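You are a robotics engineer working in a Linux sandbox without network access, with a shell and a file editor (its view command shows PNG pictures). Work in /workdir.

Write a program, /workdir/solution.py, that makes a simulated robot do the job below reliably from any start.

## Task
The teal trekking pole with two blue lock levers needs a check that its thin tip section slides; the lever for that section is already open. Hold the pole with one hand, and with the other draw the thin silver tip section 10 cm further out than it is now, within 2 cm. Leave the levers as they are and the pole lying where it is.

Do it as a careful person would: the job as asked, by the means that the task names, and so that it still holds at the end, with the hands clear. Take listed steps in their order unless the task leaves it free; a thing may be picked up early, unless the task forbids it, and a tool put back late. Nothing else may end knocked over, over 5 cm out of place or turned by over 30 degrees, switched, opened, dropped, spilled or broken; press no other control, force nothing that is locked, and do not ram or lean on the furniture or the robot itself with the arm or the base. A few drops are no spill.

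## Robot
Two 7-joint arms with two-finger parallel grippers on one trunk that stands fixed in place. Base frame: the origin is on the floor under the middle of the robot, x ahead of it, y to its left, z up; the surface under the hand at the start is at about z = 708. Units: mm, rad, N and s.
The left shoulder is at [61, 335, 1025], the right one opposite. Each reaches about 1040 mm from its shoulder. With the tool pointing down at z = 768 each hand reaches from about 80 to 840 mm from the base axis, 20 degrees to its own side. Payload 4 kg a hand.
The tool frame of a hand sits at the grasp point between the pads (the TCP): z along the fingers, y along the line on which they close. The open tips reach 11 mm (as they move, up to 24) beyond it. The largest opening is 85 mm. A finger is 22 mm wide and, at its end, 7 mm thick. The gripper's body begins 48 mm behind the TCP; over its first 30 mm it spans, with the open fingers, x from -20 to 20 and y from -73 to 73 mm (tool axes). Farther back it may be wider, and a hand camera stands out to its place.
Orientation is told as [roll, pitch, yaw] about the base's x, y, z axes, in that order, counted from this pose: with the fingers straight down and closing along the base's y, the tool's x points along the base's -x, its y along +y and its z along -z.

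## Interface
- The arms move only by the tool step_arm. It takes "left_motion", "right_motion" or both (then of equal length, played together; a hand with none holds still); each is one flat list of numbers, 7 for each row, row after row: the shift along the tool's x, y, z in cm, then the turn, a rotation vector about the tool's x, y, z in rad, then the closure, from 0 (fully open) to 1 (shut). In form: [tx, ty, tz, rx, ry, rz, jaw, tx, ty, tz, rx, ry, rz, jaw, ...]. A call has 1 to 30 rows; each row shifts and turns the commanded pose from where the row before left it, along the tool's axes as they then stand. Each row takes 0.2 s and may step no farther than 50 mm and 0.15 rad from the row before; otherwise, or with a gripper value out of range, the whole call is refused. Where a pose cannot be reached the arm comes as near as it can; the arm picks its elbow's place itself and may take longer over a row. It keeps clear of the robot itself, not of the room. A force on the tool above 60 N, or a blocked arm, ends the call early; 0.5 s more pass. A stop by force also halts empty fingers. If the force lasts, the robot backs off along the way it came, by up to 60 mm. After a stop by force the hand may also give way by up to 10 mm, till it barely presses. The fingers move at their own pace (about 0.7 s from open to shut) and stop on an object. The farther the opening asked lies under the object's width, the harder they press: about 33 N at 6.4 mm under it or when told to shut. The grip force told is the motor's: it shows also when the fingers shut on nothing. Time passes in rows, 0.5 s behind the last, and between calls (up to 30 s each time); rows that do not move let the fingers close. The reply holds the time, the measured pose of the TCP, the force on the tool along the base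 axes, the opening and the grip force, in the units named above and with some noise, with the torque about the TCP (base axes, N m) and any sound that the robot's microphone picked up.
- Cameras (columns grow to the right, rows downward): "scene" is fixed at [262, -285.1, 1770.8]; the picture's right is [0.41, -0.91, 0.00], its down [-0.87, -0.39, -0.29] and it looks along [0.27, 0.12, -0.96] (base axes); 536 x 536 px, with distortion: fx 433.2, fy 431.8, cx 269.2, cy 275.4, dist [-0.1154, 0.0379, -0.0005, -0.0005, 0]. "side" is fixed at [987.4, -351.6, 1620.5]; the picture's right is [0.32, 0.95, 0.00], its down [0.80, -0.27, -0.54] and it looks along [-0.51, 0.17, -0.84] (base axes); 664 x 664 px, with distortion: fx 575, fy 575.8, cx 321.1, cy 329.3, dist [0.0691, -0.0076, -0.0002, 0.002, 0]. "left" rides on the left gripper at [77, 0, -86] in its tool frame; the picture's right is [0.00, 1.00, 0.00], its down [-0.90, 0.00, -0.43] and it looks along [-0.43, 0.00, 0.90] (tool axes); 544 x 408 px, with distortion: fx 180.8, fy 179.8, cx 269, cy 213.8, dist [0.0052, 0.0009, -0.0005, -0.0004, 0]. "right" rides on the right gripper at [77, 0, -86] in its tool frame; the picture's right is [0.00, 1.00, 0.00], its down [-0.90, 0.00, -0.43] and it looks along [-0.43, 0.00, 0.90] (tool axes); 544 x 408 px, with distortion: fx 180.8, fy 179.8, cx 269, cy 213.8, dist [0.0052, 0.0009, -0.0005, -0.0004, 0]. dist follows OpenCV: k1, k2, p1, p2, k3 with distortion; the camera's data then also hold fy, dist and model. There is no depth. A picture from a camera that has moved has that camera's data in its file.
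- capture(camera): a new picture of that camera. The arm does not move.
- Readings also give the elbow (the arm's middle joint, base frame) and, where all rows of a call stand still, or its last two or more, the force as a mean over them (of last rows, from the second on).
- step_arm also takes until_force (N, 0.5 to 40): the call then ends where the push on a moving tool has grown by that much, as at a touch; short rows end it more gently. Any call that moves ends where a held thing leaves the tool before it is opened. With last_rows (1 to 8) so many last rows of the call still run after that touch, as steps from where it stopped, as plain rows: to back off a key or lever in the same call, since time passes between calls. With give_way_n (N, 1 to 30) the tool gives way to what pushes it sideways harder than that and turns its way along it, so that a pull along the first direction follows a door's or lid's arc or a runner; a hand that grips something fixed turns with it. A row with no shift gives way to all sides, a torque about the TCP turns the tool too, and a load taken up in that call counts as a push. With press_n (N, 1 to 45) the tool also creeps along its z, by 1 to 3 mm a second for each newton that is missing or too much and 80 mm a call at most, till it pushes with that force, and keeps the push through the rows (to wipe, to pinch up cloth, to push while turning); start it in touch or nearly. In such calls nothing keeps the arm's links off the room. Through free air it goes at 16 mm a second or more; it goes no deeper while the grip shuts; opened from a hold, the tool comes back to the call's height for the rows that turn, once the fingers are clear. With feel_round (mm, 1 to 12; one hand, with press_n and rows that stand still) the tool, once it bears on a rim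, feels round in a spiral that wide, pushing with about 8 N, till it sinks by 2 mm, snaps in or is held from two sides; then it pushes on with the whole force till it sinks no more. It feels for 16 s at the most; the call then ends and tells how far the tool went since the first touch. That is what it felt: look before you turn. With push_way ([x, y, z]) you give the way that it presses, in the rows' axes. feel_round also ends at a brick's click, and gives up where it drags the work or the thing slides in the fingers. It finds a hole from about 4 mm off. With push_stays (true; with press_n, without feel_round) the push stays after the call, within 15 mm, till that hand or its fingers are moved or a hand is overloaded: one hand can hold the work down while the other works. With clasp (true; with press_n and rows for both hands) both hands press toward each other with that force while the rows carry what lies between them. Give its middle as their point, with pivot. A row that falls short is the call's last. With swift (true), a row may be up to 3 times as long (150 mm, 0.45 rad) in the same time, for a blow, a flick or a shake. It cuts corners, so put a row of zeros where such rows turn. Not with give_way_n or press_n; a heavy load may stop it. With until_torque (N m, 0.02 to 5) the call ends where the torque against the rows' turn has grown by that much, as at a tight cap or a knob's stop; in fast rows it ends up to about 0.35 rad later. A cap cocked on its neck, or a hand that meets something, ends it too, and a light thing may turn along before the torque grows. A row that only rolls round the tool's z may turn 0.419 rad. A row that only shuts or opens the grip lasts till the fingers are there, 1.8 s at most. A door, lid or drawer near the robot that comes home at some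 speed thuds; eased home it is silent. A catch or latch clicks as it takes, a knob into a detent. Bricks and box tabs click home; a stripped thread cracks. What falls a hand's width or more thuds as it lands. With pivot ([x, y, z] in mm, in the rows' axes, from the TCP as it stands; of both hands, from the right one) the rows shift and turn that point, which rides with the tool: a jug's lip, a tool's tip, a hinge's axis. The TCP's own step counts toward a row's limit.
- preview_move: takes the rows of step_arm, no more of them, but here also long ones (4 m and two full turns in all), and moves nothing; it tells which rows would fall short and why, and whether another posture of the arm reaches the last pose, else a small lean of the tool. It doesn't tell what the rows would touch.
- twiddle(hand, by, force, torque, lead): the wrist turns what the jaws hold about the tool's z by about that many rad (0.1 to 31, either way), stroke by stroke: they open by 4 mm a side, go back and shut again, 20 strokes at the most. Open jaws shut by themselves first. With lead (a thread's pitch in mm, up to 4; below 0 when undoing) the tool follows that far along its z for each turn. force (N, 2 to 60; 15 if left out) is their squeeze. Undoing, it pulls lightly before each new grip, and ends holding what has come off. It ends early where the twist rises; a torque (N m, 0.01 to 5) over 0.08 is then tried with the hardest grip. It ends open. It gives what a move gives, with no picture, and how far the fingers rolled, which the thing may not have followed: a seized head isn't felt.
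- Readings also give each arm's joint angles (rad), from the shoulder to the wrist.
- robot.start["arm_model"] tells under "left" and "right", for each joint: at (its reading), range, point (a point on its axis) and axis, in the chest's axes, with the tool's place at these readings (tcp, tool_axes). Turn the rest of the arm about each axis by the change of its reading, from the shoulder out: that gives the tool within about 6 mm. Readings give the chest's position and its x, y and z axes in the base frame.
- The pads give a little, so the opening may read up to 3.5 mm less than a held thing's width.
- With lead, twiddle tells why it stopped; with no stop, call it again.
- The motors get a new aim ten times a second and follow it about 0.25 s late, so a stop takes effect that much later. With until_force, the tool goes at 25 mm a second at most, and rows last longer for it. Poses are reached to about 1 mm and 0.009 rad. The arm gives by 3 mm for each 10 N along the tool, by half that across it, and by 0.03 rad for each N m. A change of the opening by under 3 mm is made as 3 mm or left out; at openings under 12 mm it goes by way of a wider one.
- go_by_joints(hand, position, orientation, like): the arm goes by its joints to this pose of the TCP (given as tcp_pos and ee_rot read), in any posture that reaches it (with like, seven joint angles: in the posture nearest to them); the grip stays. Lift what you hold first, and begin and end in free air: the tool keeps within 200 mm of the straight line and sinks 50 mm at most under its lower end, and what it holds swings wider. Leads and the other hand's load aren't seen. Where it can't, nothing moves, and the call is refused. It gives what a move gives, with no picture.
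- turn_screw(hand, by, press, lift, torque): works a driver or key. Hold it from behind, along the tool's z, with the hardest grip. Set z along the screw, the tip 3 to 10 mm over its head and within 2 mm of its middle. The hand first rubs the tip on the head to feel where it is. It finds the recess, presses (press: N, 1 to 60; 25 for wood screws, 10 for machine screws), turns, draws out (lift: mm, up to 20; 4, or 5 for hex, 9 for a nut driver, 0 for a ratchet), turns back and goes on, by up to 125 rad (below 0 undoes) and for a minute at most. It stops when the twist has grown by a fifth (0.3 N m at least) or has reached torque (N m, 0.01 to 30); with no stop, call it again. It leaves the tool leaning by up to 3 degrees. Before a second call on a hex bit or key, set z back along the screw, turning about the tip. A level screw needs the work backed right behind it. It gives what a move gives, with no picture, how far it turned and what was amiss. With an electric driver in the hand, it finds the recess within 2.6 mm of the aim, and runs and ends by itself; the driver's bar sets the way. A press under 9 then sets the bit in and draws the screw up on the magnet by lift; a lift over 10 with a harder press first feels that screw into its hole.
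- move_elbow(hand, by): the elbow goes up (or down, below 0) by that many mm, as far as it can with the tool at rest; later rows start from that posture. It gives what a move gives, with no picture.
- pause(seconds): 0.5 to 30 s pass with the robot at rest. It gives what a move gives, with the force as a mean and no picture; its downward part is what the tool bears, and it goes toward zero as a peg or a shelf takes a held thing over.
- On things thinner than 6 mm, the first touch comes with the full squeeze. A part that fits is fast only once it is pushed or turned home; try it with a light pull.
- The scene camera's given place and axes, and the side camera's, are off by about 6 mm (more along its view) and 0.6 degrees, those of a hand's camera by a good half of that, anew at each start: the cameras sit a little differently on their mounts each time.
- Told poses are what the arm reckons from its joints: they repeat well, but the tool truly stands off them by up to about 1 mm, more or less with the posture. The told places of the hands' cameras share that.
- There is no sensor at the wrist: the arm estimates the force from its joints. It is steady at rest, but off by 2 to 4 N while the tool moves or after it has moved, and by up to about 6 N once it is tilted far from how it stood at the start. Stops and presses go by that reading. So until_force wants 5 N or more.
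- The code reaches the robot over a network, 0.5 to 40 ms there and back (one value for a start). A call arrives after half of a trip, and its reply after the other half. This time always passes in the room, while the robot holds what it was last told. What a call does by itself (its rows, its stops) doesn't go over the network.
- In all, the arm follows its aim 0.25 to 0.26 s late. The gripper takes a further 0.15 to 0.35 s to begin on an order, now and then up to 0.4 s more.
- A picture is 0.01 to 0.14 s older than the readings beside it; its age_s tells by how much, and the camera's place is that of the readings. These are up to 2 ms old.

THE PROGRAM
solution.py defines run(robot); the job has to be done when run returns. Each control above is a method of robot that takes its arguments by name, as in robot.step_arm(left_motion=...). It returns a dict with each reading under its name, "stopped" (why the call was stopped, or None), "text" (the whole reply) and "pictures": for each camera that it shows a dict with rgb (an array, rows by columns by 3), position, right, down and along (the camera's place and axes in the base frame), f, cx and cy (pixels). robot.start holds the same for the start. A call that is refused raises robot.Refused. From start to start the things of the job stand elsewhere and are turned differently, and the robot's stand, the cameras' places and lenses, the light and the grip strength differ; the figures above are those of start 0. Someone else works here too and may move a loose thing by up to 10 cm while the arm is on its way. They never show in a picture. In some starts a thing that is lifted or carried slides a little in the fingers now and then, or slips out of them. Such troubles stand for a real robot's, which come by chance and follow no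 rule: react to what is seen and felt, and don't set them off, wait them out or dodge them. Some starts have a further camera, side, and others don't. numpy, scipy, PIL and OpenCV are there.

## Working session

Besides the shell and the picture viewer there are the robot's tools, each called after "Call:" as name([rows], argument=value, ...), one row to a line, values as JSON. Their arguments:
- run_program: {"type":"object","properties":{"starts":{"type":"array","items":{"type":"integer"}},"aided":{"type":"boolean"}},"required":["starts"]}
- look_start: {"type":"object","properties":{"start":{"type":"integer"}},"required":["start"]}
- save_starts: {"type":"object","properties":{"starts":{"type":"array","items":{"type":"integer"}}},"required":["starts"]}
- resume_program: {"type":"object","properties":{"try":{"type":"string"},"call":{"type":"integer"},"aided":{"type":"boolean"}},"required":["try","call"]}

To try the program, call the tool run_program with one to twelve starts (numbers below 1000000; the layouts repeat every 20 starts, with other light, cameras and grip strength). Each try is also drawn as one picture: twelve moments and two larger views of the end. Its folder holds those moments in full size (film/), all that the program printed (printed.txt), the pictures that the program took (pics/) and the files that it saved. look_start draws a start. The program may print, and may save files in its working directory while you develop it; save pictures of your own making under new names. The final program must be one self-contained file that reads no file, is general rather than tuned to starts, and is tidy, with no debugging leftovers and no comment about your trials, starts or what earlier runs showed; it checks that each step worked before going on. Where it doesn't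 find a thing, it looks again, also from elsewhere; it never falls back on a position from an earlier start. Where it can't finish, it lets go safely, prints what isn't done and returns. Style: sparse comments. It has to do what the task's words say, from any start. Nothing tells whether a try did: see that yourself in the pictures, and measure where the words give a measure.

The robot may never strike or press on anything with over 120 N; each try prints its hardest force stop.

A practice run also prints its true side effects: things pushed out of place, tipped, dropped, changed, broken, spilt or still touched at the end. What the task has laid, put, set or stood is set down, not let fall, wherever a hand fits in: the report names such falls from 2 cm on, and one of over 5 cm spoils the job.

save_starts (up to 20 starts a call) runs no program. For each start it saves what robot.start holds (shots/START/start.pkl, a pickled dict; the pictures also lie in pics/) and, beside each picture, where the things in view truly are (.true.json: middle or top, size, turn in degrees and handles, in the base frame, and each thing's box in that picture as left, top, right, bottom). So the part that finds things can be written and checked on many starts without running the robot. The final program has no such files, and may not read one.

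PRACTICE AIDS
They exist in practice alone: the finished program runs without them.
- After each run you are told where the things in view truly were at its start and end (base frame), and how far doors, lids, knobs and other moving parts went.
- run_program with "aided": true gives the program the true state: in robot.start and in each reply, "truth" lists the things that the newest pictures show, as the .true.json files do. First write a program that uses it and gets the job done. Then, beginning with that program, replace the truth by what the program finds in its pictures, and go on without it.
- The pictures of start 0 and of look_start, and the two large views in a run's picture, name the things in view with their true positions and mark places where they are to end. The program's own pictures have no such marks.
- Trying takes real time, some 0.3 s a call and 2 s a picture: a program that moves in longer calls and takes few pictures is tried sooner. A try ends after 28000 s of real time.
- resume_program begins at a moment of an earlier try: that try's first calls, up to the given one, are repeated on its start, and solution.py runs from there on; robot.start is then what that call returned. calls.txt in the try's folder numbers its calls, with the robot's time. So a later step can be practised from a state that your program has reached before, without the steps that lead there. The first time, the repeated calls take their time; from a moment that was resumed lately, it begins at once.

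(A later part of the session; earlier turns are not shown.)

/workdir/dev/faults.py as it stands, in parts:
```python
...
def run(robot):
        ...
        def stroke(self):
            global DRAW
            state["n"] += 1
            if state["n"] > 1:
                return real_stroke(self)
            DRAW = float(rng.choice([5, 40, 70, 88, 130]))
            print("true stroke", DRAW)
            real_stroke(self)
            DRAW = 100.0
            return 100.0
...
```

Call:
run_program(starts=[100,102,103,109,111,118])

```text
start 100: the program ran to its end; ended at 60 s after 46 calls; force stops 0; side effects: none; picture: runs/008_start100/film.png
truly, at the start (base frame, mm): number twelve trekking pole middle [550.0, -391.0, 728.0], turned 81.0 degrees; pole twelve lower section middle [583.0, -165.0, 721.0], slid to 100.0 (shut 0.0, open 330.0); pole twelve middle section middle [563.0, -289.0, 722.0], slid to 0.0 (shut 0.0, open 340.0); pole twelve worn upper lever handle middle [593.0, -155.0, 735.0], turned to -0.0 degrees (shut 0.0, open 110.0); pole twelve worn lower lever handle middle [612.0, -116.0, 741.0], turned to 110.0 degrees (shut 0.0, open 110.0); wrist strap middle [511.0, -605.0, 723.0]; spares drawer middle [612.0, -275.0, 593.0], slid to 0.0 (shut 0.0, open 300.0); wrist strap middle [843.0, 71.0, 715.0]; tool drawer middle [612.0, 262.0, 593.0], slid to 0.0 (shut 0.0, open 300.0); wrist strap middle [864.0, -12.0, 716.0]; wrist strap middle [874.0, -245.0, 716.0]; wrist strap middle [837.0, -155.0, 715.0]
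truly, at the end (base frame, mm): number twelve trekking pole middle [548.0, -390.0, 728.0], turned 81.0 degrees; pole twelve lower section middle [599.0, -66.0, 721.0], slid to 201.2 (shut 0.0, open 330.0); pole twelve worn lower lever handle middle [611.0, -116.0, 741.0], turned to 110.0 degrees (shut 0.0, open 110.0); pole twelve middle section middle [562.0, -289.0, 722.0], slid to 0.0 (shut 0.0, open 340.0); pole twelve worn upper lever handle middle [592.0, -154.0, 735.0], turned to -0.0 degrees (shut 0.0, open 110.0); spares drawer middle [612.0, -275.0, 593.0], slid to 0.0 (shut 0.0, open 300.0); wrist strap middle [837.0, -155.0, 715.0]; wrist strap middle [864.0, -12.0, 716.0]; wrist strap middle [843.0, 71.0, 715.0]; wrist strap middle [876.0, -86.0, 716.0]; wrist strap middle [509.0, -604.0, 723.0]; wrist strap middle [874.0, -245.0, 716.0]; wrist strap middle [936.0, -45.0, 730.0]; wrist strap middle [931.0, 32.0, 730.0]; wrist strap middle [911.0, -284.0, 726.0]; wrist strap middle [934.0, -199.0, 731.0]
truly, parts that move: pole twelve lower section slides from 0 (shut) to 330 (open) mm: 100 at the start, 100 to 201.2 on the way, 201.2 at the end; pole twelve middle section slides from 0 (shut) to 340 (open) mm: 0 at the start, 0 to 0 on the way, 0 at the end; pole twelve worn upper lever handle turns from 0 (shut) to 110 (open) degrees: -0 at the start, -0 to -0 on the way, -0 at the end; pole twelve worn lower lever handle turns from 0 (shut) to 110 (open) degrees: 110 at the start, 110 to 110 on the way, 110 at the end; spares drawer slides from 0 (shut) to 300 (open) mm: 0 at the start, 0 to 0 on the way, 0 at the end; tool drawer slides from 0 (shut) to 300 (open) mm: 0 at the start, 0 to 0 on the way, 0 at the end
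MODE search
Tip section drawn by 100 mm by the hands' travel, 102 mm by the pictures
Done: the tip section slides and is drawn out, and the hands are clear.

start 102: the program ran to its end; ended at 38 s after 36 calls; force stops 0; side effects: none; picture: runs/008_start102/film.png
truly, at the start (base frame, mm): number twelve trekking pole middle [670.0, -101.0, 729.0], turned 73.0 degrees; pole twelve lower section middle [734.0, 118.0, 721.0], slid to 100.0 (shut 0.0, open 330.0); pole twelve worn lower lever handle middle [769.0, 163.0, 741.0], turned to 110.0 degrees (shut 0.0, open 110.0); wrist strap middle [603.0, -307.0, 724.0]; pole twelve worn upper lever handle middle [745.0, 127.0, 735.0], turned to -0.0 degrees (shut 0.0, open 110.0); tool drawer middle [662.0, 162.0, 593.0], slid to 0.0 (shut 0.0, open 300.0)
truly, at the end (base frame, mm): number twelve trekking pole middle [668.0, -100.0, 729.0], turned 73.0 degrees; pole twelve lower section middle [763.0, 214.0, 721.0], slid to 201.2 (shut 0.0, open 330.0); pole twelve worn lower lever handle middle [768.0, 163.0, 741.0], turned to 110.0 degrees (shut 0.0, open 110.0); pole twelve middle section middle [696.0, -2.0, 722.0], slid to 0.0 (shut 0.0, open 340.0); worn lower lock lever middle [765.0, 163.0, 728.0], turned 73.0 degrees; pole twelve worn upper lever handle middle [744.0, 127.0, 735.0], turned to -0.0 degrees (shut 0.0, open 110.0); wrist strap middle [893.0, -29.0, 715.0]; wrist strap middle [914.0, -112.0, 716.0]; tool drawer middle [662.0, 162.0, 593.0], slid to 0.0 (shut 0.0, open 300.0); wrist strap middle [600.0, -307.0, 724.0]; wrist strap middle [926.0, -186.0, 716.0]; wrist strap middle [981.0, -68.0, 730.0]; wrist strap middle [887.0, -255.0, 715.0]; wrist strap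 middle [986.0, -145.0, 730.0]; wrist strap middle [924.0, -345.0, 716.0]; wrist strap middle [984.0, -299.0, 731.0]
truly, parts that move: pole twelve lower section slides from 0 (shut) to 330 (open) mm: 100 at the start, 100 to 201.2 on the way, 201.2 at the end; pole twelve worn lower lever handle turns from 0 (shut) to 110 (open) degrees: 110 at the start, 110 to 110 on the way, 110 at the end; pole twelve worn upper lever handle turns from 0 (shut) to 110 (open) degrees: -0 at the start, -0 to -0 on the way, -0 at the end; tool drawer slides from 0 (shut) to 300 (open) mm: 0 at the start, 0 to 0 on the way, 0 at the end; pole twelve middle section slides from 0 (shut) to 340 (open) mm: 0 at the start, 0 to 0 on the way, 0 at the end; spares drawer slides from 0 (shut) to 300 (open) mm: 0 at the start, 0 to 0 on the way, 0 at the end
MODE search
Tip section drawn by 100 mm by the hands' travel, 101 mm by the pictures
Done: the tip section slides and is drawn out, and the hands are clear.

start 103: the program ran to its end; ended at 58 s after 42 calls; force stops 0; side effects: none; picture: runs/008_start103/film.png
truly, at the start (base frame, mm): number twelve trekking pole middle [690.0, 59.0, 729.0], turned -82.0 degrees; pole twelve lower section middle [724.0, -167.0, 721.0], slid to 100.0 (shut 0.0, open 330.0); pole twelve middle section middle [707.0, -43.0, 722.0], slid to 0.0 (shut 0.0, open 340.0); pole twelve worn upper lever handle middle [717.0, -180.0, 735.0], turned to -0.0 degrees (shut 0.0, open 110.0); pole twelve worn lower lever handle middle [710.0, -222.0, 741.0], turned to 110.0 degrees (shut 0.0, open 110.0); wrist strap middle [665.0, 274.0, 724.0]
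truly, at the end (base frame, mm): number twelve trekking pole middle [693.0, 59.0, 729.0], turned -82.0 degrees; pole twelve lower section middle [739.0, -266.0, 721.0], slid to 200.9 (shut 0.0, open 330.0); pole twelve worn lower lever handle middle [713.0, -221.0, 741.0], turned to 110.0 degrees (shut 0.0, open 110.0); pole twelve middle section middle [709.0, -42.0, 722.0], slid to 0.0 (shut 0.0, open 340.0); pole twelve worn upper lever handle middle [720.0, -179.0, 735.0], turned to -0.0 degrees (shut 0.0, open 110.0); wrist strap middle [937.0, -205.0, 715.0]; spares drawer middle [712.0, -325.0, 593.0], slid to 0.0 (shut 0.0, open 300.0); wrist strap middle [974.0, -296.0, 716.0]; wrist strap middle [943.0, 21.0, 715.0]; wrist strap middle [667.0, 275.0, 724.0]; wrist strap middle [1011.0, -334.0, 726.0]; wrist strap middle [964.0, -62.0, 716.0]; wrist strap middle [976.0, -136.0, 716.0]; wrist strap middle [1034.0, -249.0, 731.0]; tool drawer middle [712.0, 212.0, 593.0], slid to 0.0 (shut 0.0, open 300.0); wrist strap middle [1031.0, -18.0, 730.0]
truly, parts that move: pole twelve lower section slides from 0 (shut) to 330 (open) mm: 100 at the start, 100 to 200.9 on the way, 200.9 at the end; pole twelve middle section slides from 0 (shut) to 340 (open) mm: 0 at the start, 0 to 0 on the way, 0 at the end; pole twelve worn upper lever handle turns from 0 (shut) to 110 (open) degrees: -0 at the start, -0 to -0 on the way, -0 at the end; pole twelve worn lower lever handle turns from 0 (shut) to 110 (open) degrees: 110 at the start, 110 to 110 on the way, 110 at the end; spares drawer slides from 0 (shut) to 300 (open) mm: 0 at the start, 0 to 0 on the way, 0 at the end; tool drawer slides from 0 (shut) to 300 (open) mm: 0 at the start, 0 to 0 on the way, 0 at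 the end
MODE search
Tip section drawn by 100 mm by the hands' travel, 101 mm by the pictures
Done: the tip section slides and is drawn out, and the hands are clear.

start 109: the program ran to its end; ended at 71 s after 47 calls; force stops 0; side effects: none; picture: runs/008_start109/film.png
truly, at the start (base frame, mm): number twelve trekking pole middle [538.0, -49.0, 729.0], turned 103.0 degrees; pole twelve lower section middle [483.0, 172.0, 721.0], slid to 100.0 (shut 0.0, open 330.0); pole twelve middle section middle [512.0, 51.0, 722.0], slid to 0.0 (shut 0.0, open 340.0); pole twelve worn upper lever handle middle [489.0, 186.0, 735.0], turned to -0.0 degrees (shut 0.0, open 110.0); pole twelve worn lower lever handle middle [491.0, 229.0, 741.0], turned to 110.0 degrees (shut 0.0, open 110.0); wrist strap middle [584.0, -261.0, 724.0]
truly, at the end (base frame, mm): number twelve trekking pole middle [535.0, -49.0, 729.0], turned 103.0 degrees; pole twelve lower section middle [456.0, 267.0, 721.0], slid to 199.0 (shut 0.0, open 330.0); pole twelve worn lower lever handle middle [486.0, 228.0, 741.0], turned to 110.0 degrees (shut 0.0, open 110.0); pole twelve middle section middle [508.0, 50.0, 722.0], slid to 0.0 (shut 0.0, open 340.0); pole twelve worn upper lever handle middle [484.0, 185.0, 735.0], turned to -0.0 degrees (shut 0.0, open 110.0); tool drawer middle [612.0, 262.0, 593.0], slid to 0.0 (shut 0.0, open 300.0); wrist strap middle [582.0, -262.0, 724.0]; wrist strap middle [843.0, 71.0, 715.0]; wrist strap middle [864.0, -12.0, 716.0]; wrist strap middle [837.0, -155.0, 715.0]; wrist strap middle [876.0, -86.0, 716.0]; spares drawer middle [612.0, -275.0, 593.0], slid to 0.0 (shut 0.0, open 300.0); wrist strap middle [931.0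, 32.0, 730.0]
truly, parts that move: pole twelve lower section slides from 0 (shut) to 330 (open) mm: 100 at the start, 100 to 199 on the way, 199 at the end; pole twelve middle section slides from 0 (shut) to 340 (open) mm: 0 at the start, 0 to 0 on the way, 0 at the end; pole twelve worn upper lever handle turns from 0 (shut) to 110 (open) degrees: -0 at the start, -0 to -0 on the way, -0 at the end; pole twelve worn lower lever handle turns from 0 (shut) to 110 (open) degrees: 110 at the start, 110 to 110 on the way, 110 at the end; spares drawer slides from 0 (shut) to 300 (open) mm: 0 at the start, 0 to 0 on the way, 0 at the end; tool drawer slides from 0 (shut) to 300 (open) mm: 0 at the start, 0 to 0 on the way, 0 at the end
MODE search
Tip section drawn by 99 mm by the hands' travel, 98 mm by the pictures
Done: the tip section slides and is drawn out, and the hands are clear.

start 111: the program ran to its end; ended at 43 s after 31 calls; force stops 0; side effects: none; picture: runs/008_start111/film.png
truly, at the start (base frame, mm): number twelve trekking pole middle [699.0, 225.0, 729.0], turned -124.0 degrees; pole twelve lower section middle [573.0, 36.0, 721.0], slid to 100.0 (shut 0.0, open 330.0); pole twelve worn upper lever handle middle [559.0, 30.0, 735.0], turned to -0.0 degrees (shut 0.0, open 110.0); pole twelve worn lower lever handle middle [525.0, 3.0, 741.0], turned to 110.0 degrees (shut 0.0, open 110.0); pole twelve middle section middle [643.0, 139.0, 722.0], slid to 0.0 (shut 0.0, open 340.0); spares drawer middle [663.0, 151.0, 593.0], slid to 0.0 (shut 0.0, open 300.0)
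truly, at the end (base frame, mm): number twelve trekking pole middle [698.0, 225.0, 729.0], turned -124.0 degrees; pole twelve lower section middle [516.0, -47.0, 721.0], slid to 200.0 (shut 0.0, open 330.0); pole twelve middle section middle [643.0, 139.0, 722.0], slid to 0.0 (shut 0.0, open 340.0); pole twelve worn lower lever handle middle [525.0, 3.0, 741.0], turned to 110.0 degrees (shut 0.0, open 110.0); pole twelve worn upper lever handle middle [559.0, 30.0, 735.0], turned to -0.0 degrees (shut 0.0, open 110.0); spares drawer middle [663.0, 151.0, 593.0], slid to 0.0 (shut 0.0, open 300.0); wrist strap middle [907.0, 77.0, 715.0]; wrist strap middle [869.0, -14.0, 716.0]; wrist strap middle [824.0, 403.0, 724.0]; wrist strap middle [868.0, -67.0, 726.0]; wrist strap middle [983.0, 98.0, 716.0]; wrist strap middle [944.0, -24.0, 731.0]; wrist strap middle [1026.0, 159.0, 716.0]; wrist strap middle [1054.0, 84.0, 730.0]; wrist strap middle [1070.0, 232.0, 715.0]
truly, parts that move: pole twelve lower section slides from 0 (shut) to 330 (open) mm: 100 at the start, 100 to 200 on the way, 200 at the end; pole twelve worn upper lever handle turns from 0 (shut) to 110 (open) degrees: -0 at the start, -0 to -0 on the way, -0 at the end; pole twelve worn lower lever handle turns from 0 (shut) to 110 (open) degrees: 110 at the start, 110 to 110 on the way, 110 at the end; pole twelve middle section slides from 0 (shut) to 340 (open) mm: 0 at the start, 0 to 0 on the way, 0 at the end; spares drawer slides from 0 (shut) to 300 (open) mm: 0 at the start, 0 to 0 on the way, 0 at the end
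MODE moved
skew by [100.   0.] -1
Tip section drawn by 100 mm by the hands' travel, 100 mm by the pictures
Done: the tip section slides and is drawn out, and the hands are clear.

start 118: the program ran to its end; ended at 37 s after 31 calls; force stops 0; side effects: none; picture: runs/008_start118/film.png
truly, at the start (base frame, mm): number twelve trekking pole middle [318.0, -665.0, 729.0], turned 60.0 degrees; pole twelve lower section middle [431.0, -467.0, 721.0], slid to 100.0 (shut 0.0, open 330.0); pole twelve worn upper lever handle middle [444.0, -460.0, 735.0], turned to -0.0 degrees (shut 0.0, open 110.0); pole twelve middle section middle [368.0, -575.0, 722.0], slid to 0.0 (shut 0.0, open 340.0); pole twelve worn lower lever handle middle [475.0, -431.0, 741.0], turned to 110.0 degrees (shut 0.0, open 110.0); wrist strap middle [638.0, -725.0, 716.0]; wrist strap middle [518.0, -807.0, 715.0]; wrist strap middle [681.0, -652.0, 715.0]; wrist strap middle [594.0, -786.0, 716.0]; wrist strap middle [665.0, -800.0, 730.0]; wrist strap middle [717.0, -742.0, 730.0]
truly, at the end (base frame, mm): number twelve trekking pole middle [318.0, -664.0, 729.0], turned 60.0 degrees; pole twelve lower section middle [480.0, -379.0, 721.0], slid to 200.8 (shut 0.0, open 330.0); pole twelve middle section middle [367.0, -574.0, 722.0], slid to 0.0 (shut 0.0, open 340.0); pole twelve worn lower lever handle middle [474.0, -430.0, 741.0], turned to 110.0 degrees (shut 0.0, open 110.0); pole twelve worn upper lever handle middle [443.0, -460.0, 735.0], turned to -0.0 degrees (shut 0.0, open 110.0); wrist strap middle [518.0, -807.0, 715.0]; tool drawer middle [654.0, -353.0, 593.0], slid to 0.0 (shut 0.0, open 300.0); spares drawer middle [274.0, -733.0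, 593.0], slid to 0.0 (shut 0.0, open 300.0); wrist strap middle [205.0, -851.0, 724.0]; wrist strap middle [594.0, -786.0, 716.0]; wrist strap middle [638.0, -725.0, 716.0]; wrist strap middle [681.0, -652.0, 715.0]; wrist strap middle [480.0, -898.0, 716.0]; wrist strap middle [665.0, -800.0, 730.0]; wrist strap middle [556.0, -908.0, 731.0]; wrist strap middle [479.0, -951.0, 726.0]
truly, parts that move: pole twelve lower section slides from 0 (shut) to 330 (open) mm: 100 at the start, 100 to 200.8 on the way, 200.8 at the end; pole twelve worn upper lever handle turns from 0 (shut) to 110 (open) degrees: -0 at the start, -0 to -0 on the way, -0 at the end; pole twelve middle section slides from 0 (shut) to 340 (open) mm: 0 at the start, 0 to 0 on the way, 0 at the end; pole twelve worn lower lever handle turns from 0 (shut) to 110 (open) degrees: 110 at the start, 110 to 110 on the way, 110 at the end; tool drawer slides from 0 (shut) to 300 (open) mm: 0 at the start, 0 to 0 on the way, 0 at the end; spares drawer slides from 0 (shut) to 300 (open) mm: 0 at the start, 0 to 0 on the way, 0 at the end
MODE moved
skew by [   1. -100.] 8
Tip section drawn by 101 mm by the hands' travel, 101 mm by the pictures
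Done: the tip section slides and is drawn out, and the hands are clear.
```

```bash
cd /workdir; mk(){ cp dev/good.py solution.py; echo "MODES = $1" >> solution.py; cat dev/faults.py >> solution.py; }; mk '["late","slip"]'
```

```text
(no output)
```

Call:
run_program(starts=[120,122,123,125,128,129,131,133,136,138])

```text
start 120: the program ran to its end; ended at 45 s after 39 calls; force stops 0; side effects: none; picture: runs/009_start120/film.png
truly, at the start (base frame, mm): number twelve trekking pole middle [550.0, -391.0, 728.0], turned 81.0 degrees; pole twelve lower section middle [583.0, -165.0, 721.0], slid to 100.0 (shut 0.0, open 330.0); pole twelve middle section middle [563.0, -289.0, 722.0], slid to 0.0 (shut 0.0, open 340.0); pole twelve worn upper lever handle middle [593.0, -155.0, 735.0], turned to -0.0 degrees (shut 0.0, open 110.0); pole twelve worn lower lever handle middle [612.0, -116.0, 741.0], turned to 110.0 degrees (shut 0.0, open 110.0); wrist strap middle [511.0, -605.0, 723.0]; spares drawer middle [612.0, -275.0, 593.0], slid to 0.0 (shut 0.0, open 300.0); wrist strap middle [874.0, -245.0, 716.0]; wrist strap middle [837.0, -155.0, 715.0]; tool drawer middle [612.0, 262.0, 593.0], slid to 0.0 (shut 0.0, open 300.0)
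truly, at the end (base frame, mm): number twelve trekking pole middle [545.0, -390.0, 728.0], turned 80.0 degrees; pole twelve lower section middle [596.0, -67.0, 721.0], slid to 199.8 (shut 0.0, open 330.0); pole twelve worn lower lever handle middle [609.0, -116.0, 741.0], turned to 110.0 degrees (shut 0.0, open 110.0); pole twelve middle section middle [560.0, -288.0, 722.0], slid to 0.0 (shut 0.0, open 340.0); pole twelve worn upper lever handle middle [590.0, -154.0, 735.0], turned to -0.0 degrees (shut 0.0, open 110.0); spares drawer middle [612.0, -275.0, 593.0], slid to 0.0 (shut 0.0, open 300.0); wrist strap middle [837.0, -155.0, 715.0]; wrist strap middle [864.0, -12.0, 716.0]; wrist strap middle [843.0, 71.0, 715.0]; wrist strap middle [876.0, -86.0, 716.0]; wrist strap middle [506.0, -604.0, 722.0]; wrist strap middle [874.0, -245.0, 716.0]; wrist strap middle [936.0, -45.0, 730.0]; wrist strap middle [931.0, 32.0, 730.0]; wrist strap middle [911.0, -284.0, 726.0]; wrist strap middle [934.0, -199.0, 731.0]
truly, parts that move: pole twelve lower section slides from 0 (shut) to 330 (open) mm: 100 at the start, 100 to 199.8 on the way, 199.8 at the end; pole twelve middle section slides from 0 (shut) to 340 (open) mm: 0 at the start, 0 to 0 on the way, 0 at the end; pole twelve worn upper lever handle turns from 0 (shut) to 110 (open) degrees: -0 at the start, -0 to -0 on the way, -0 at the end; pole twelve worn lower lever handle turns from 0 (shut) to 110 (open) degrees: 110 at the start, 110 to 110 on the way, 110 at the end; spares drawer slides from 0 (shut) to 300 (open) mm: 0 at the start, 0 to 0 on the way, 0 at the end; tool drawer slides from 0 (shut) to 300 (open) mm: 0 at the start, 0 to 0 on the way, 0 at the end
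MODE late
skew by [-23.   6.] 3
Tip section drawn by 100 mm by the hands' travel, 100 mm by the pictures
Done: the tip section slides and is drawn out, and the hands are clear.

start 122: the program ran to its end; ended at 60 s after 43 calls; force stops 0; side effects: none; picture: runs/009_start122/film.png
truly, at the start (base frame, mm): number twelve trekking pole middle [670.0, -101.0, 729.0], turned 73.0 degrees; pole twelve lower section middle [734.0, 118.0, 721.0], slid to 100.0 (shut 0.0, open 330.0); pole twelve middle section middle [697.0, -2.0, 722.0], slid to 0.0 (shut 0.0, open 340.0); pole twelve worn lower lever handle middle [769.0, 163.0, 741.0], turned to 110.0 degrees (shut 0.0, open 110.0); wrist strap middle [603.0, -307.0, 724.0]; pole twelve worn upper lever handle middle [745.0, 127.0, 735.0], turned to -0.0 degrees (shut 0.0, open 110.0); pole twelve lower thumb nut middle [765.0, 164.0, 711.0], turned 73.0 degrees; pole twelve upper thumb nut middle [753.0, 125.0, 711.0], turned 73.0 degrees
truly, at the end (base frame, mm): number twelve trekking pole middle [670.0, -101.0, 729.0], turned 73.0 degrees; pole twelve lower section middle [760.0, 214.0, 721.0], slid to 199.6 (shut 0.0, open 330.0); pole twelve worn lower lever handle middle [767.0, 164.0, 741.0], turned to 110.0 degrees (shut 0.0, open 110.0); pole twelve middle section middle [697.0, -1.0, 722.0], slid to 0.0 (shut 0.0, open 340.0); pole twelve worn upper lever handle middle [744.0, 128.0, 735.0], turned to -0.0 degrees (shut 0.0, open 110.0); pole twelve lower thumb nut middle [763.0, 164.0, 711.0], turned 73.0 degrees; pole twelve upper thumb nut middle [752.0, 125.0, 711.0], turned 73.0 degrees; wrist strap middle [893.0, -29.0, 715.0]; wrist strap middle [914.0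, -112.0, 716.0]; wrist strap middle [605.0, -308.0, 724.0]; wrist strap middle [926.0, -186.0, 716.0]; wrist strap middle [981.0, -68.0, 730.0]; wrist strap middle [887.0, -255.0, 715.0]; wrist strap middle [986.0, -145.0, 730.0]; wrist strap middle [924.0, -345.0, 716.0]; wrist strap middle [984.0, -299.0, 731.0]
truly, parts that move: pole twelve lower section slides from 0 (shut) to 330 (open) mm: 100 at the start, 100 to 199.6 on the way, 199.6 at the end; pole twelve middle section slides from 0 (shut) to 340 (open) mm: 0 at the start, 0 to 0 on the way, 0 at the end; pole twelve worn lower lever handle turns from 0 (shut) to 110 (open) degrees: 110 at the start, 110 to 110 on the way, 110 at the end; pole twelve worn upper lever handle turns from 0 (shut) to 110 (open) degrees: -0 at the start, -0 to -0 on the way, -0 at the end; tool drawer slides from 0 (shut) to 300 (open) mm: 0 at the start, 0 to 0 on the way, 0 at the end; spares drawer slides from 0 (shut) to 300 (open) mm: 0 at the start, 0 to 0 on the way, 0 at the end
MODE late
skew by [ 60. -37.] 5
Tip section drawn by 100 mm by the hands' travel, 99 mm by the pictures
Done: the tip section slides and is drawn out, and the hands are clear.

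start 123: the program ran to its end; ended at 56 s after 43 calls; force stops 0; side effects: none; picture: runs/009_start123/film.png
truly, at the start (base frame, mm): number twelve trekking pole middle [690.0, 59.0, 729.0], turned -82.0 degrees; pole twelve lower section middle [724.0, -167.0, 721.0], slid to 100.0 (shut 0.0, open 330.0); pole twelve middle section middle [707.0, -43.0, 722.0], slid to 0.0 (shut 0.0, open 340.0)
truly, at the end (base frame, mm): number twelve trekking pole middle [694.0, 59.0, 729.0], turned -83.0 degrees; pole twelve lower section middle [735.0, -266.0, 721.0], slid to 200.1 (shut 0.0, open 330.0); pole twelve worn lower lever handle middle [709.0, -222.0, 741.0], turned to 110.0 degrees (shut 0.0, open 110.0); pole twelve middle section middle [709.0, -42.0, 722.0], slid to 0.0 (shut 0.0, open 340.0); pole twelve worn upper lever handle middle [717.0, -180.0, 735.0], turned to -0.0 degrees (shut 0.0, open 110.0); wrist strap middle [937.0, -205.0, 715.0]; spares drawer middle [712.0, -325.0, 593.0], slid to 0.0 (shut 0.0, open 300.0); wrist strap middle [974.0, -296.0, 716.0]; wrist strap middle [943.0, 21.0, 715.0]; wrist strap middle [671.0, 275.0, 724.0]; wrist strap middle [964.0, -62.0, 716.0]; wrist strap middle [1011.0, -334.0, 726.0]; wrist strap middle [976.0, -136.0, 716.0]; wrist strap middle [1034.0, -249.0, 731.0]; tool drawer middle [712.0, 212.0, 593.0], slid to 0.0 (shut 0.0, open 300.0); wrist strap middle [1031.0, -18.0, 730.0]
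truly, parts that move: pole twelve lower section slides from 0 (shut) to 330 (open) mm: 100 at the start, 100 to 200.1 on the way, 200.1 at the end; pole twelve middle section slides from 0 (shut) to 340 (open) mm: 0 at the start, 0 to 0 on the way, 0 at the end; pole twelve worn lower lever handle turns from 0 (shut) to 110 (open) degrees: 110 at the start, 110 to 110 on the way, 110 at the end; pole twelve worn upper lever handle turns from 0 (shut) to 110 (open) degrees: -0 at the start, -0 to -0 on the way, -0 at the end; spares drawer slides from 0 (shut) to 300 (open) mm: 0 at the start, 0 to 0 on the way, 0 at the end; tool drawer slides from 0 (shut) to 300 (open) mm: 0 at the start, 0 to 0 on the way, 0 at the end
MODE slip
true stroke 5.0
Tip section drawn by 100 mm by the hands' travel, 5 mm by the pictures
Tip section drawn by 100 mm by the hands' travel, 100 mm by the pictures
Done: the tip section slides and is drawn out, and the hands are clear.

start 125: the program ran to its end; ended at 52 s after 42 calls; force stops 0; side effects: none; picture: runs/009_start125/film.png
truly, at the start (base frame, mm): number twelve trekking pole middle [766.0, -267.0, 728.0], turned 99.0 degrees; pole twelve lower section middle [727.0, -43.0, 721.0], slid to 100.0 (shut 0.0, open 330.0); pole twelve middle section middle [747.0, -166.0, 722.0], slid to 0.0 (shut 0.0, open 340.0); pole twelve worn upper lever handle middle [734.0, -29.0, 735.0], turned to -0.0 degrees (shut 0.0, open 110.0); pole twelve worn lower lever handle middle [739.0, 13.0, 741.0], turned to 110.0 degrees (shut 0.0, open 110.0); tool drawer middle [601.0, -89.0, 593.0], slid to 0.0 (shut 0.0, open 300.0)
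truly, at the end (base frame, mm): number twelve trekking pole middle [761.0, -268.0, 728.0], turned 98.0 degrees; pole twelve lower section middle [715.0, 57.0, 721.0], slid to 201.0 (shut 0.0, open 330.0); pole twelve worn lower lever handle middle [741.0, 13.0, 741.0], turned to 110.0 degrees (shut 0.0, open 110.0); pole twelve middle section middle [745.0, -167.0, 722.0], slid to 0.0 (shut 0.0, open 340.0); worn lower lock lever middle [738.0, 12.0, 728.0], turned 98.0 degrees; pole twelve worn upper lever handle middle [735.0, -29.0, 735.0], turned to -0.0 degrees (shut 0.0, open 110.0); wrist strap middle [899.0, -61.0, 715.0]; wrist strap middle [973.0, -105.0, 716.0]; tool drawer middle [601.0, -89.0, 593.0], slid to 0.0 (shut 0.0, open 300.0); wrist strap middle [787.0, -485.0, 722.0]; wrist strap middle [989.0, -26.0, 730.0]; wrist strap middle [1033.0, -149.0, 716.0]; wrist strap middle [1054.0, -225.0, 715.0]; wrist strap middle [1047.0, -77.0, 730.0]; number one trekking pole middle [1103.0, 148.0, 732.0], turned 47.0 degrees; number two trekking pole middle [1133.0, 122.0, 732.0], turned 47.0 degrees
truly, parts that move: pole twelve lower section slides from 0 (shut) to 330 (open) mm: 100 at the start, 100 to 201 on the way, 201 at the end; pole twelve middle section slides from 0 (shut) to 340 (open) mm: 0 at the start, 0 to 0 on the way, 0 at the end; pole twelve worn upper lever handle turns from 0 (shut) to 110 (open) degrees: -0 at the start, -0 to -0 on the way, -0 at the end; pole twelve worn lower lever handle turns from 0 (shut) to 110 (open) degrees: 110 at the start, 110 to 110 on the way, 110 at the end; tool drawer slides from 0 (shut) to 300 (open) mm: 0 at the start, 0 to 0 on the way, 0 at the end; spares drawer slides from 0 (shut) to 300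 (open) mm: 0 at the start, 0 to 0 on the way, 0 at the end
MODE late
skew by [-42.  17.] -2
Tip section drawn by 101 mm by the hands' travel, 100 mm by the pictures
Done: the tip section slides and is drawn out, and the hands are clear.

start 128: the program ran to its end; ended at 54 s after 42 calls; force stops 0; side effects: none; picture: runs/009_start128/film.png
truly, at the start (base frame, mm): number twelve trekking pole middle [794.0, 195.0, 729.0], turned -132.0 degrees; pole twelve lower section middle [644.0, 24.0, 721.0], slid to 100.0 (shut 0.0, open 330.0); pole twelve worn lower lever handle middle [593.0, -2.0, 741.0], turned to 110.0 degrees (shut 0.0, open 110.0); pole twelve worn upper lever handle middle [630.0, 20.0, 735.0], turned to -0.0 degrees (shut 0.0, open 110.0); pole twelve middle section middle [727.0, 117.0, 722.0], slid to 0.0 (shut 0.0, open 340.0)
truly, at the end (base frame, mm): number twelve trekking pole middle [795.0, 194.0, 729.0], turned -132.0 degrees; pole twelve lower section middle [579.0, -51.0, 721.0], slid to 198.8 (shut 0.0, open 330.0); pole twelve middle section middle [729.0, 116.0, 722.0], slid to 0.0 (shut 0.0, open 340.0); pole twelve worn lower lever handle middle [594.0, -3.0, 741.0], turned to 110.0 degrees (shut 0.0, open 110.0); pole twelve worn upper lever handle middle [631.0, 19.0, 735.0], turned to -0.0 degrees (shut 0.0, open 110.0); spares drawer middle [804.0, 80.0, 593.0], slid to 0.0 (shut 0.0, open 300.0); wrist strap middle [943.0, 354.0, 724.0]; wrist strap middle [1048.0, 7.0, 715.0]; wrist strap middle [1010.0, -84.0, 716.0]; wrist strap middle [1009.0, -138.0, 726.0]; wrist strap middle [1124.0, 27.0, 716.0]; wrist strap middle [1086.0, -94.0, 731.0]
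truly, parts that move: pole twelve lower section slides from 0 (shut) to 330 (open) mm: 100 at the start, 100 to 198.8 on the way, 198.8 at the end; pole twelve worn lower lever handle turns from 0 (shut) to 110 (open) degrees: 110 at the start, 110 to 110 on the way, 110 at the end; pole twelve worn upper lever handle turns from 0 (shut) to 110 (open) degrees: -0 at the start, -0 to -0 on the way, -0 at the end; pole twelve middle section slides from 0 (shut) to 340 (open) mm: 0 at the start, 0 to 0 on the way, 0 at the end; spares drawer slides from 0 (shut) to 300 (open) mm: 0 at the start, 0 to 0 on the way, 0 at the end
MODE slip
true stroke 40.0
Tip section drawn by 100 mm by the hands' travel, 42 mm by the pictures
Tip section drawn by 100 mm by the hands' travel, 98 mm by the pictures
Done: the tip section slides and is drawn out, and the hands are clear.

start 129: the program ran to its end; ended at 52 s after 42 calls; force stops 0; side effects: none; picture: runs/009_start129/film.png
truly, at the start (base frame, mm): number twelve trekking pole middle [538.0, -49.0, 729.0], turned 103.0 degrees; pole twelve lower section middle [483.0, 172.0, 721.0], slid to 100.0 (shut 0.0, open 330.0); pole twelve middle section middle [512.0, 51.0, 722.0], slid to 0.0 (shut 0.0, open 340.0); pole twelve worn upper lever handle middle [489.0, 186.0, 735.0], turned to -0.0 degrees (shut 0.0, open 110.0); pole twelve worn lower lever handle middle [491.0, 229.0, 741.0], turned to 110.0 degrees (shut 0.0, open 110.0); pole twelve upper thumb nut middle [497.0, 188.0, 711.0], turned 103.0 degrees; pole twelve lower thumb nut middle [488.0, 228.0, 711.0], turned 103.0 degrees
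truly, at the end (base frame, mm): number twelve trekking pole middle [537.0, -49.0, 729.0], turned 103.0 degrees; pole twelve lower section middle [458.0, 269.0, 721.0], slid to 199.9 (shut 0.0, open 330.0); pole twelve middle section middle [510.0, 50.0, 722.0], slid to 0.0 (shut 0.0, open 340.0); pole twelve worn lower lever handle middle [489.0, 229.0, 741.0], turned to 110.0 degrees (shut 0.0, open 110.0); pole twelve lower thumb nut middle [485.0, 227.0, 711.0], turned 103.0 degrees; pole twelve worn upper lever handle middle [486.0, 186.0, 735.0], turned to -0.0 degrees (shut 0.0, open 110.0); pole twelve upper thumb nut middle [495.0, 187.0, 711.0], turned 103.0 degrees; tool drawer middle [612.0, 262.0, 593.0], slid to 0.0 (shut 0.0, open 300.0); wrist strap middle [583.0, -261.0, 724.0]; wrist strap middle [843.0, 71.0, 715.0]; wrist strap middle [864.0, -12.0, 716.0]; wrist strap middle [837.0, -155.0, 715.0]; wrist strap middle [876.0, -86.0, 716.0]; spares drawer middle [612.0, -275.0, 593.0], slid to 0.0 (shut 0.0, open 300.0); wrist strap middle [931.0, 32.0, 730.0]
truly, parts that move: pole twelve lower section slides from 0 (shut) to 330 (open) mm: 100 at the start, 100 to 199.9 on the way, 199.9 at the end; pole twelve middle section slides from 0 (shut) to 340 (open) mm: 0 at the start, 0 to 0 on the way, 0 at the end; pole twelve worn upper lever handle turns from 0 (shut) to 110 (open) degrees: -0 at the start, -0 to -0 on the way, -0 at the end; pole twelve worn lower lever handle turns from 0 (shut) to 110 (open) degrees: 110 at the start, 110 to 110 on the way, 110 at the end; tool drawer slides from 0 (shut) to 300 (open) mm: 0 at the start, 0 to 0 on the way, 0 at the end; spares drawer slides from 0 (shut) to 300 (open) mm: 0 at the start,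 0 to 0 on the way, 0 at the end
MODE late
skew by [34.  9.] 2
Tip section drawn by 100 mm by the hands' travel, 99 mm by the pictures
Done: the tip section slides and is drawn out, and the hands are clear.

start 131: the program ran to its end; ended at 52 s after 39 calls; force stops 0; side effects: none; picture: runs/009_start131/film.png
truly, at the start (base frame, mm): number twelve trekking pole middle [699.0, 225.0, 729.0], turned -124.0 degrees; pole twelve lower section middle [573.0, 36.0, 721.0], slid to 100.0 (shut 0.0, open 330.0); pole twelve middle section middle [643.0, 139.0, 722.0], slid to 0.0 (shut 0.0, open 340.0); pole twelve worn upper lever handle middle [559.0, 30.0, 735.0], turned to -0.0 degrees (shut 0.0, open 110.0); pole twelve worn lower lever handle middle [525.0, 3.0, 741.0], turned to 110.0 degrees (shut 0.0, open 110.0); wrist strap middle [825.0, 402.0, 724.0]; spares drawer middle [663.0, 151.0, 593.0], slid to 0.0 (shut 0.0, open 300.0); wrist strap middle [907.0, 77.0, 715.0]; wrist strap middle [868.0, -67.0, 726.0]; wrist strap middle [869.0, -14.0, 716.0]
truly, at the end (base frame, mm): number twelve trekking pole middle [698.0, 225.0, 729.0], turned -125.0 degrees; pole twelve lower section middle [516.0, -45.0, 721.0], slid to 198.5 (shut 0.0, open 330.0); pole twelve worn lower lever handle middle [525.0, 4.0, 741.0], turned to 110.0 degrees (shut 0.0, open 110.0); pole twelve middle section middle [642.0, 139.0, 722.0], slid to 0.0 (shut 0.0, open 340.0); pole twelve worn upper lever handle middle [558.0, 31.0, 735.0], turned to -0.0 degrees (shut 0.0, open 110.0); spares drawer middle [663.0, 151.0, 593.0], slid to 0.0 (shut 0.0, open 300.0); wrist strap middle [907.0, 77.0, 715.0]; wrist strap middle [869.0, -14.0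, 716.0]; wrist strap middle [824.0, 403.0, 724.0]; wrist strap middle [868.0, -67.0, 726.0]; wrist strap middle [983.0, 98.0, 716.0]; wrist strap middle [944.0, -24.0, 731.0]; wrist strap middle [1026.0, 159.0, 716.0]; wrist strap middle [1054.0, 84.0, 730.0]; wrist strap middle [1070.0, 232.0, 715.0]
truly, parts that move: pole twelve lower section slides from 0 (shut) to 330 (open) mm: 100 at the start, 100 to 198.5 on the way, 198.5 at the end; pole twelve middle section slides from 0 (shut) to 340 (open) mm: 0 at the start, 0 to 0 on the way, 0 at the end; pole twelve worn upper lever handle turns from 0 (shut) to 110 (open) degrees: -0 at the start, -0 to -0 on the way, -0 at the end; pole twelve worn lower lever handle turns from 0 (shut) to 110 (open) degrees: 110 at the start, 110 to 110 on the way, 110 at the end; spares drawer slides from 0 (shut) to 300 (open) mm: 0 at the start, 0 to 0 on the way, 0 at the end
MODE late
skew by [-5. 81.] -7
Tip section drawn by 99 mm by the hands' travel, 99 mm by the pictures
Done: the tip section slides and is drawn out, and the hands are clear.

start 133: the program ran to its end; ended at 55 s after 43 calls; force stops 0; side effects: none; picture: runs/009_start133/film.png
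truly, at the start (base frame, mm): number twelve trekking pole middle [585.0, 227.0, 729.0], turned -76.0 degrees; pole twelve lower section middle [641.0, 7.0, 721.0], slid to 100.0 (shut 0.0, open 330.0); pole twelve middle section middle [612.0, 128.0, 722.0], slid to 0.0 (shut 0.0, open 340.0); pole twelve worn lower lever handle middle [634.0, -50.0, 741.0], turned to 110.0 degrees (shut 0.0, open 110.0); pole twelve worn upper lever handle middle [636.0, -7.0, 735.0], turned to -0.0 degrees (shut 0.0, open 110.0); wrist strap middle [537.0, 440.0, 724.0]; spares drawer middle [612.0, 225.0, 593.0], slid to 0.0 (shut 0.0, open 300.0)
truly, at the end (base frame, mm): number twelve trekking pole middle [584.0, 227.0, 729.0], turned -77.0 degrees; pole twelve lower section middle [661.0, -90.0, 721.0], slid to 199.0 (shut 0.0, open 330.0); pole twelve middle section middle [610.0, 128.0, 722.0], slid to 0.0 (shut 0.0, open 340.0); pole twelve worn lower lever handle middle [631.0, -50.0, 741.0], turned to 110.0 degrees (shut 0.0, open 110.0); pole twelve worn upper lever handle middle [633.0, -8.0, 735.0], turned to -0.0 degrees (shut 0.0, open 110.0); spares drawer middle [612.0, 225.0, 593.0], slid to 0.0 (shut 0.0, open 300.0); wrist strap middle [874.0, 255.0, 716.0]; wrist strap middle [537.0, 440.0, 724.0]; wrist strap middle [837.0, 346.0, 715.0]; wrist strap middle [911.0, 216.0, 726.0]; wrist strap middle [935.0, 301.0, 731.0]; wrist strap middle [876.0, 414.0, 716.0]
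truly, parts that move: pole twelve lower section slides from 0 (shut) to 330 (open) mm: 100 at the start, 100 to 199 on the way, 199 at the end; pole twelve middle section slides from 0 (shut) to 340 (open) mm: 0 at the start, 0 to 0 on the way, 0 at the end; pole twelve worn lower lever handle turns from 0 (shut) to 110 (open) degrees: 110 at the start, 110 to 110 on the way, 110 at the end; pole twelve worn upper lever handle turns from 0 (shut) to 110 (open) degrees: -0 at the start, -0 to -0 on the way, -0 at the end; spares drawer slides from 0 (shut) to 300 (open) mm: 0 at the start, 0 to 0 on the way, 0 at the end
MODE slip
true stroke 88.0
Tip section drawn by 100 mm by the hands' travel, 90 mm by the pictures
Tip section drawn by 100 mm by the hands' travel, 99 mm by the pictures
Done: the tip section slides and is drawn out, and the hands are clear.

start 136: the program ran to its end; ended at 49 s after 41 calls; force stops 0; side effects: none; picture: runs/009_start136/film.png
truly, at the start (base frame, mm): number twelve trekking pole middle [618.0, -426.0, 729.0], turned 103.0 degrees; pole twelve lower section middle [562.0, -205.0, 721.0], slid to 100.0 (shut 0.0, open 330.0); pole twelve middle section middle [592.0, -326.0, 722.0], slid to 0.0 (shut 0.0, open 340.0); pole twelve worn upper lever handle middle [568.0, -191.0, 735.0], turned to -0.0 degrees (shut 0.0, open 110.0); pole twelve worn lower lever handle middle [570.0, -148.0, 741.0], turned to 110.0 degrees (shut 0.0, open 110.0); tool drawer middle [612.0, 212.0, 593.0], slid to 0.0 (shut 0.0, open 300.0); wrist strap middle [665.0, -638.0, 724.0]; wrist strap middle [843.0, 21.0, 715.0]; spares drawer middle [612.0, -325.0, 593.0], slid to 0.0 (shut 0.0, open 300.0)
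truly, at the end (base frame, mm): number twelve trekking pole middle [620.0, -425.0, 729.0], turned 103.0 degrees; pole twelve lower section middle [542.0, -107.0, 721.0], slid to 200.4 (shut 0.0, open 330.0); pole twelve middle section middle [594.0, -326.0, 722.0], slid to 0.0 (shut 0.0, open 340.0); pole twelve worn lower lever handle middle [573.0, -148.0, 741.0], turned to 110.0 degrees (shut 0.0, open 110.0); pole twelve worn upper lever handle middle [570.0, -190.0, 735.0], turned to -0.0 degrees (shut 0.0, open 110.0); spares drawer middle [612.0, -325.0, 593.0], slid to 0.0 (shut 0.0, open 300.0); wrist strap middle [837.0, -205.0, 715.0]; wrist strap middle [874.0, -295.0, 716.0]; wrist strap middle [665.0, -638.0, 724.0]; wrist strap middle [911.0, -334.0, 726.0]; wrist strap middle [843.0, 21.0, 715.0]; wrist strap middle [864.0, -62.0, 716.0]; wrist strap middle [876.0, -136.0, 716.0]; wrist strap middle [934.0, -249.0, 731.0]; tool drawer middle [612.0, 212.0, 593.0], slid to 0.0 (shut 0.0, open 300.0); wrist strap middle [931.0, -18.0, 730.0]
truly, parts that move: pole twelve lower section slides from 0 (shut) to 330 (open) mm: 100 at the start, 100 to 200.4 on the way, 200.4 at the end; pole twelve middle section slides from 0 (shut) to 340 (open) mm: 0 at the start, 0 to 0 on the way, 0 at the end; pole twelve worn upper lever handle turns from 0 (shut) to 110 (open) degrees: -0 at the start, -0 to -0 on the way, -0 at the end; pole twelve worn lower lever handle turns from 0 (shut) to 110 (open) degrees: 110 at the start, 110 to 110 on the way, 110 at the end; tool drawer slides from 0 (shut) to 300 (open) mm: 0 at the start, 0 to 0 on the way, 0 at the end; spares drawer slides from 0 (shut) to 300 (open) mm: 0 at the start, 0 to 0 on the way, 0 at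 the end
MODE slip
true stroke 88.0
Tip section drawn by 100 mm by the hands' travel, 87 mm by the pictures
Tip section drawn by 100 mm by the hands' travel, 101 mm by the pictures
Done: the tip section slides and is drawn out, and the hands are clear.

start 138: the program ran to its end; ended at 52 s after 40 calls; force stops 0; side effects: none; picture: runs/009_start138/film.png
truly, at the start (base frame, mm): number twelve trekking pole middle [318.0, -665.0, 729.0], turned 60.0 degrees; pole twelve lower section middle [431.0, -467.0, 721.0], slid to 100.0 (shut 0.0, open 330.0); wrist strap middle [205.0, -851.0, 724.0]; pole twelve middle section middle [368.0, -575.0, 722.0], slid to 0.0 (shut 0.0, open 340.0); spares drawer middle [274.0, -733.0, 593.0], slid to 0.0 (shut 0.0, open 300.0); wrist strap middle [480.0, -898.0, 716.0]; wrist strap middle [518.0, -807.0, 715.0]; wrist strap middle [479.0, -951.0, 726.0]; wrist strap middle [556.0, -908.0, 731.0]
truly, at the end (base frame, mm): number twelve trekking pole middle [319.0, -665.0, 729.0], turned 60.0 degrees; pole twelve lower section middle [481.0, -380.0, 721.0], slid to 200.3 (shut 0.0, open 330.0); pole twelve middle section middle [368.0, -575.0, 722.0], slid to 0.0 (shut 0.0, open 340.0); pole twelve worn lower lever handle middle [476.0, -431.0, 741.0], turned to 110.0 degrees (shut 0.0, open 110.0); worn lower lock lever middle [472.0, -429.0, 728.0], turned 60.0 degrees; pole twelve worn upper lever handle middle [444.0, -460.0, 735.0], turned to -0.0 degrees (shut 0.0, open 110.0); wrist strap middle [518.0, -807.0, 715.0]; spares drawer middle [274.0, -733.0, 593.0], slid to 0.0 (shut 0.0, open 300.0); wrist strap middle [206.0, -851.0, 724.0]; tool drawer middle [654.0, -353.0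, 593.0], slid to 0.0 (shut 0.0, open 300.0); wrist strap middle [594.0, -786.0, 716.0]; wrist strap middle [638.0, -725.0, 716.0]; wrist strap middle [480.0, -898.0, 716.0]; wrist strap middle [681.0, -652.0, 715.0]; wrist strap middle [556.0, -908.0, 731.0]; wrist strap middle [665.0, -800.0, 730.0]
truly, parts that move: pole twelve lower section slides from 0 (shut) to 330 (open) mm: 100 at the start, 100 to 200.3 on the way, 200.3 at the end; pole twelve middle section slides from 0 (shut) to 340 (open) mm: 0 at the start, 0 to 0 on the way, 0 at the end; spares drawer slides from 0 (shut) to 300 (open) mm: 0 at the start, 0 to 0 on the way, 0 at the end; pole twelve worn lower lever handle turns from 0 (shut) to 110 (open) degrees: 110 at the start, 110 to 110 on the way, 110 at the end; pole twelve worn upper lever handle turns from 0 (shut) to 110 (open) degrees: -0 at the start, -0 to -0 on the way, -0 at the end; tool drawer slides from 0 (shut) to 300 (open) mm: 0 at the start, 0 to 0 on the way, 0 at the end
MODE late
skew by [-26. -65.] -4
Tip section drawn by 100 mm by the hands' travel, 98 mm by the pictures
Done: the tip section slides and is drawn out, and the hands are clear.
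```

```bash
cd /workdir; cp dev/good.py solution.py; echo 'MODES = ["slip"]' >> solution.py; sed 's/\[5, 40, 70, 88, 130\]/[128]/' dev/faults.py >> solution.py
```

```text
(no output)
```

Call:
run_program(starts=[142,154])

```text
start 142: the program ran to its end; ended at 56 s after 43 calls; force stops 0; side effects: none; picture: runs/010_start142/film.png
truly, at the start (base frame, mm): number twelve trekking pole middle [670.0, -101.0, 729.0], turned 73.0 degrees; pole twelve lower section middle [734.0, 118.0, 721.0], slid to 100.0 (shut 0.0, open 330.0); pole twelve middle section middle [697.0, -2.0, 722.0], slid to 0.0 (shut 0.0, open 340.0); wrist strap middle [603.0, -307.0, 724.0]; pole twelve worn upper lever handle middle [745.0, 127.0, 735.0], turned to -0.0 degrees (shut 0.0, open 110.0); pole twelve worn lower lever handle middle [769.0, 163.0, 741.0], turned to 110.0 degrees (shut 0.0, open 110.0)
truly, at the end (base frame, mm): number twelve trekking pole middle [671.0, -101.0, 729.0], turned 73.0 degrees; pole twelve lower section middle [764.0, 212.0, 721.0], slid to 198.9 (shut 0.0, open 330.0); pole twelve worn lower lever handle middle [770.0, 162.0, 741.0], turned to 110.0 degrees (shut 0.0, open 110.0); worn lower lock lever middle [766.0, 163.0, 728.0], turned 73.0 degrees; pole twelve middle section middle [698.0, -2.0, 722.0], slid to 0.0 (shut 0.0, open 340.0); pole twelve worn upper lever handle middle [746.0, 127.0, 735.0], turned to -0.0 degrees (shut 0.0, open 110.0); wrist strap middle [893.0, -29.0, 715.0]; wrist strap middle [914.0, -112.0, 716.0]; wrist strap middle [604.0, -308.0, 724.0]; wrist strap middle [926.0, -186.0, 716.0]; wrist strap middle [981.0, -68.0, 730.0]; wrist strap middle [887.0, -255.0, 715.0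]; wrist strap middle [986.0, -145.0, 730.0]; wrist strap middle [924.0, -345.0, 716.0]; wrist strap middle [984.0, -299.0, 731.0]; wrist strap middle [1050.0, -222.0, 729.0]
truly, parts that move: pole twelve lower section slides from 0 (shut) to 330 (open) mm: 100 at the start, 100 to 228.6 on the way, 198.9 at the end; pole twelve middle section slides from 0 (shut) to 340 (open) mm: 0 at the start, 0 to 0 on the way, 0 at the end; pole twelve worn upper lever handle turns from 0 (shut) to 110 (open) degrees: -0 at the start, -0 to -0 on the way, -0 at the end; pole twelve worn lower lever handle turns from 0 (shut) to 110 (open) degrees: 110 at the start, 110 to 110 on the way, 110 at the end; tool drawer slides from 0 (shut) to 300 (open) mm: 0 at the start, 0 to 0 on the way, 0 at the end; spares drawer slides from 0 (shut) to 300 (open) mm: 0 at the start, 0 to 0 on the way, 0 at the end
MODE slip
true stroke 128.0
Tip section drawn by 100 mm by the hands' travel, 129 mm by the pictures
Tip section drawn by 100 mm by the hands' travel, 99 mm by the pictures
Done: the tip section slides and is drawn out, and the hands are clear.

start 154: the program ran to its end; ended at 58 s after 43 calls; force stops 0; side effects: none; picture: runs/010_start154/film.png
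truly, at the start (base frame, mm): number twelve trekking pole middle [551.0, 16.0, 729.0], turned -94.0 degrees; pole twelve lower section middle [540.0, -212.0, 721.0], slid to 100.0 (shut 0.0, open 330.0); pole twelve middle section middle [547.0, -87.0, 722.0], slid to 0.0 (shut 0.0, open 340.0); pole twelve worn upper lever handle middle [531.0, -224.0, 735.0], turned to -0.0 degrees (shut 0.0, open 110.0); pole twelve worn lower lever handle middle [516.0, -264.0, 741.0], turned to 110.0 degrees (shut 0.0, open 110.0); wrist strap middle [567.0, 232.0, 724.0]
truly, at the end (base frame, mm): number twelve trekking pole middle [548.0, 16.0, 729.0], turned -93.0 degrees; pole twelve lower section middle [535.0, -311.0, 721.0], slid to 200.1 (shut 0.0, open 330.0); pole twelve worn lower lever handle middle [517.0, -264.0, 741.0], turned to 110.0 degrees (shut 0.0, open 110.0); pole twelve middle section middle [546.0, -87.0, 722.0], slid to 0.0 (shut 0.0, open 340.0); pole twelve worn upper lever handle middle [531.0, -223.0, 735.0], turned to -0.0 degrees (shut 0.0, open 110.0); spares drawer middle [612.0, -325.0, 593.0], slid to 0.0 (shut 0.0, open 300.0); wrist strap middle [561.0, 233.0, 724.0]; wrist strap middle [843.0, 21.0, 715.0]; wrist strap middle [864.0, -62.0, 716.0]; wrist strap middle [837.0, -204.0, 715.0]; wrist strap middle [876.0, -136.0, 716.0]; wrist strap middle [874.0, -295.0, 716.0]; wrist strap middle [911.0, -334.0, 726.0]; wrist strap middle [931.0, -18.0, 730.0]; wrist strap middle [936.0, -95.0, 730.0]; wrist strap middle [935.0, -249.0, 731.0]
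truly, parts that move: pole twelve lower section slides from 0 (shut) to 330 (open) mm: 100 at the start, 100 to 228.9 on the way, 200.1 at the end; pole twelve middle section slides from 0 (shut) to 340 (open) mm: 0 at the start, 0 to 0 on the way, 0 at the end; pole twelve worn upper lever handle turns from 0 (shut) to 110 (open) degrees: -0 at the start, -0 to -0 on the way, -0 at the end; pole twelve worn lower lever handle turns from 0 (shut) to 110 (open) degrees: 110 at the start, 110 to 110 on the way, 110 at the end; spares drawer slides from 0 (shut) to 300 (open) mm: 0 at the start, 0 to 0 on the way, 0 at the end; tool drawer slides from 0 (shut) to 300 (open) mm: 0 at the start, 0 to 0 on the way, 0 at the end
MODE slip
true stroke 128.0
Tip section drawn by 100 mm by the hands' travel, 128 mm by the pictures
Tip section drawn by 100 mm by the hands' travel, 99 mm by the pictures
Done: the tip section slides and is drawn out, and the hands are clear.
```

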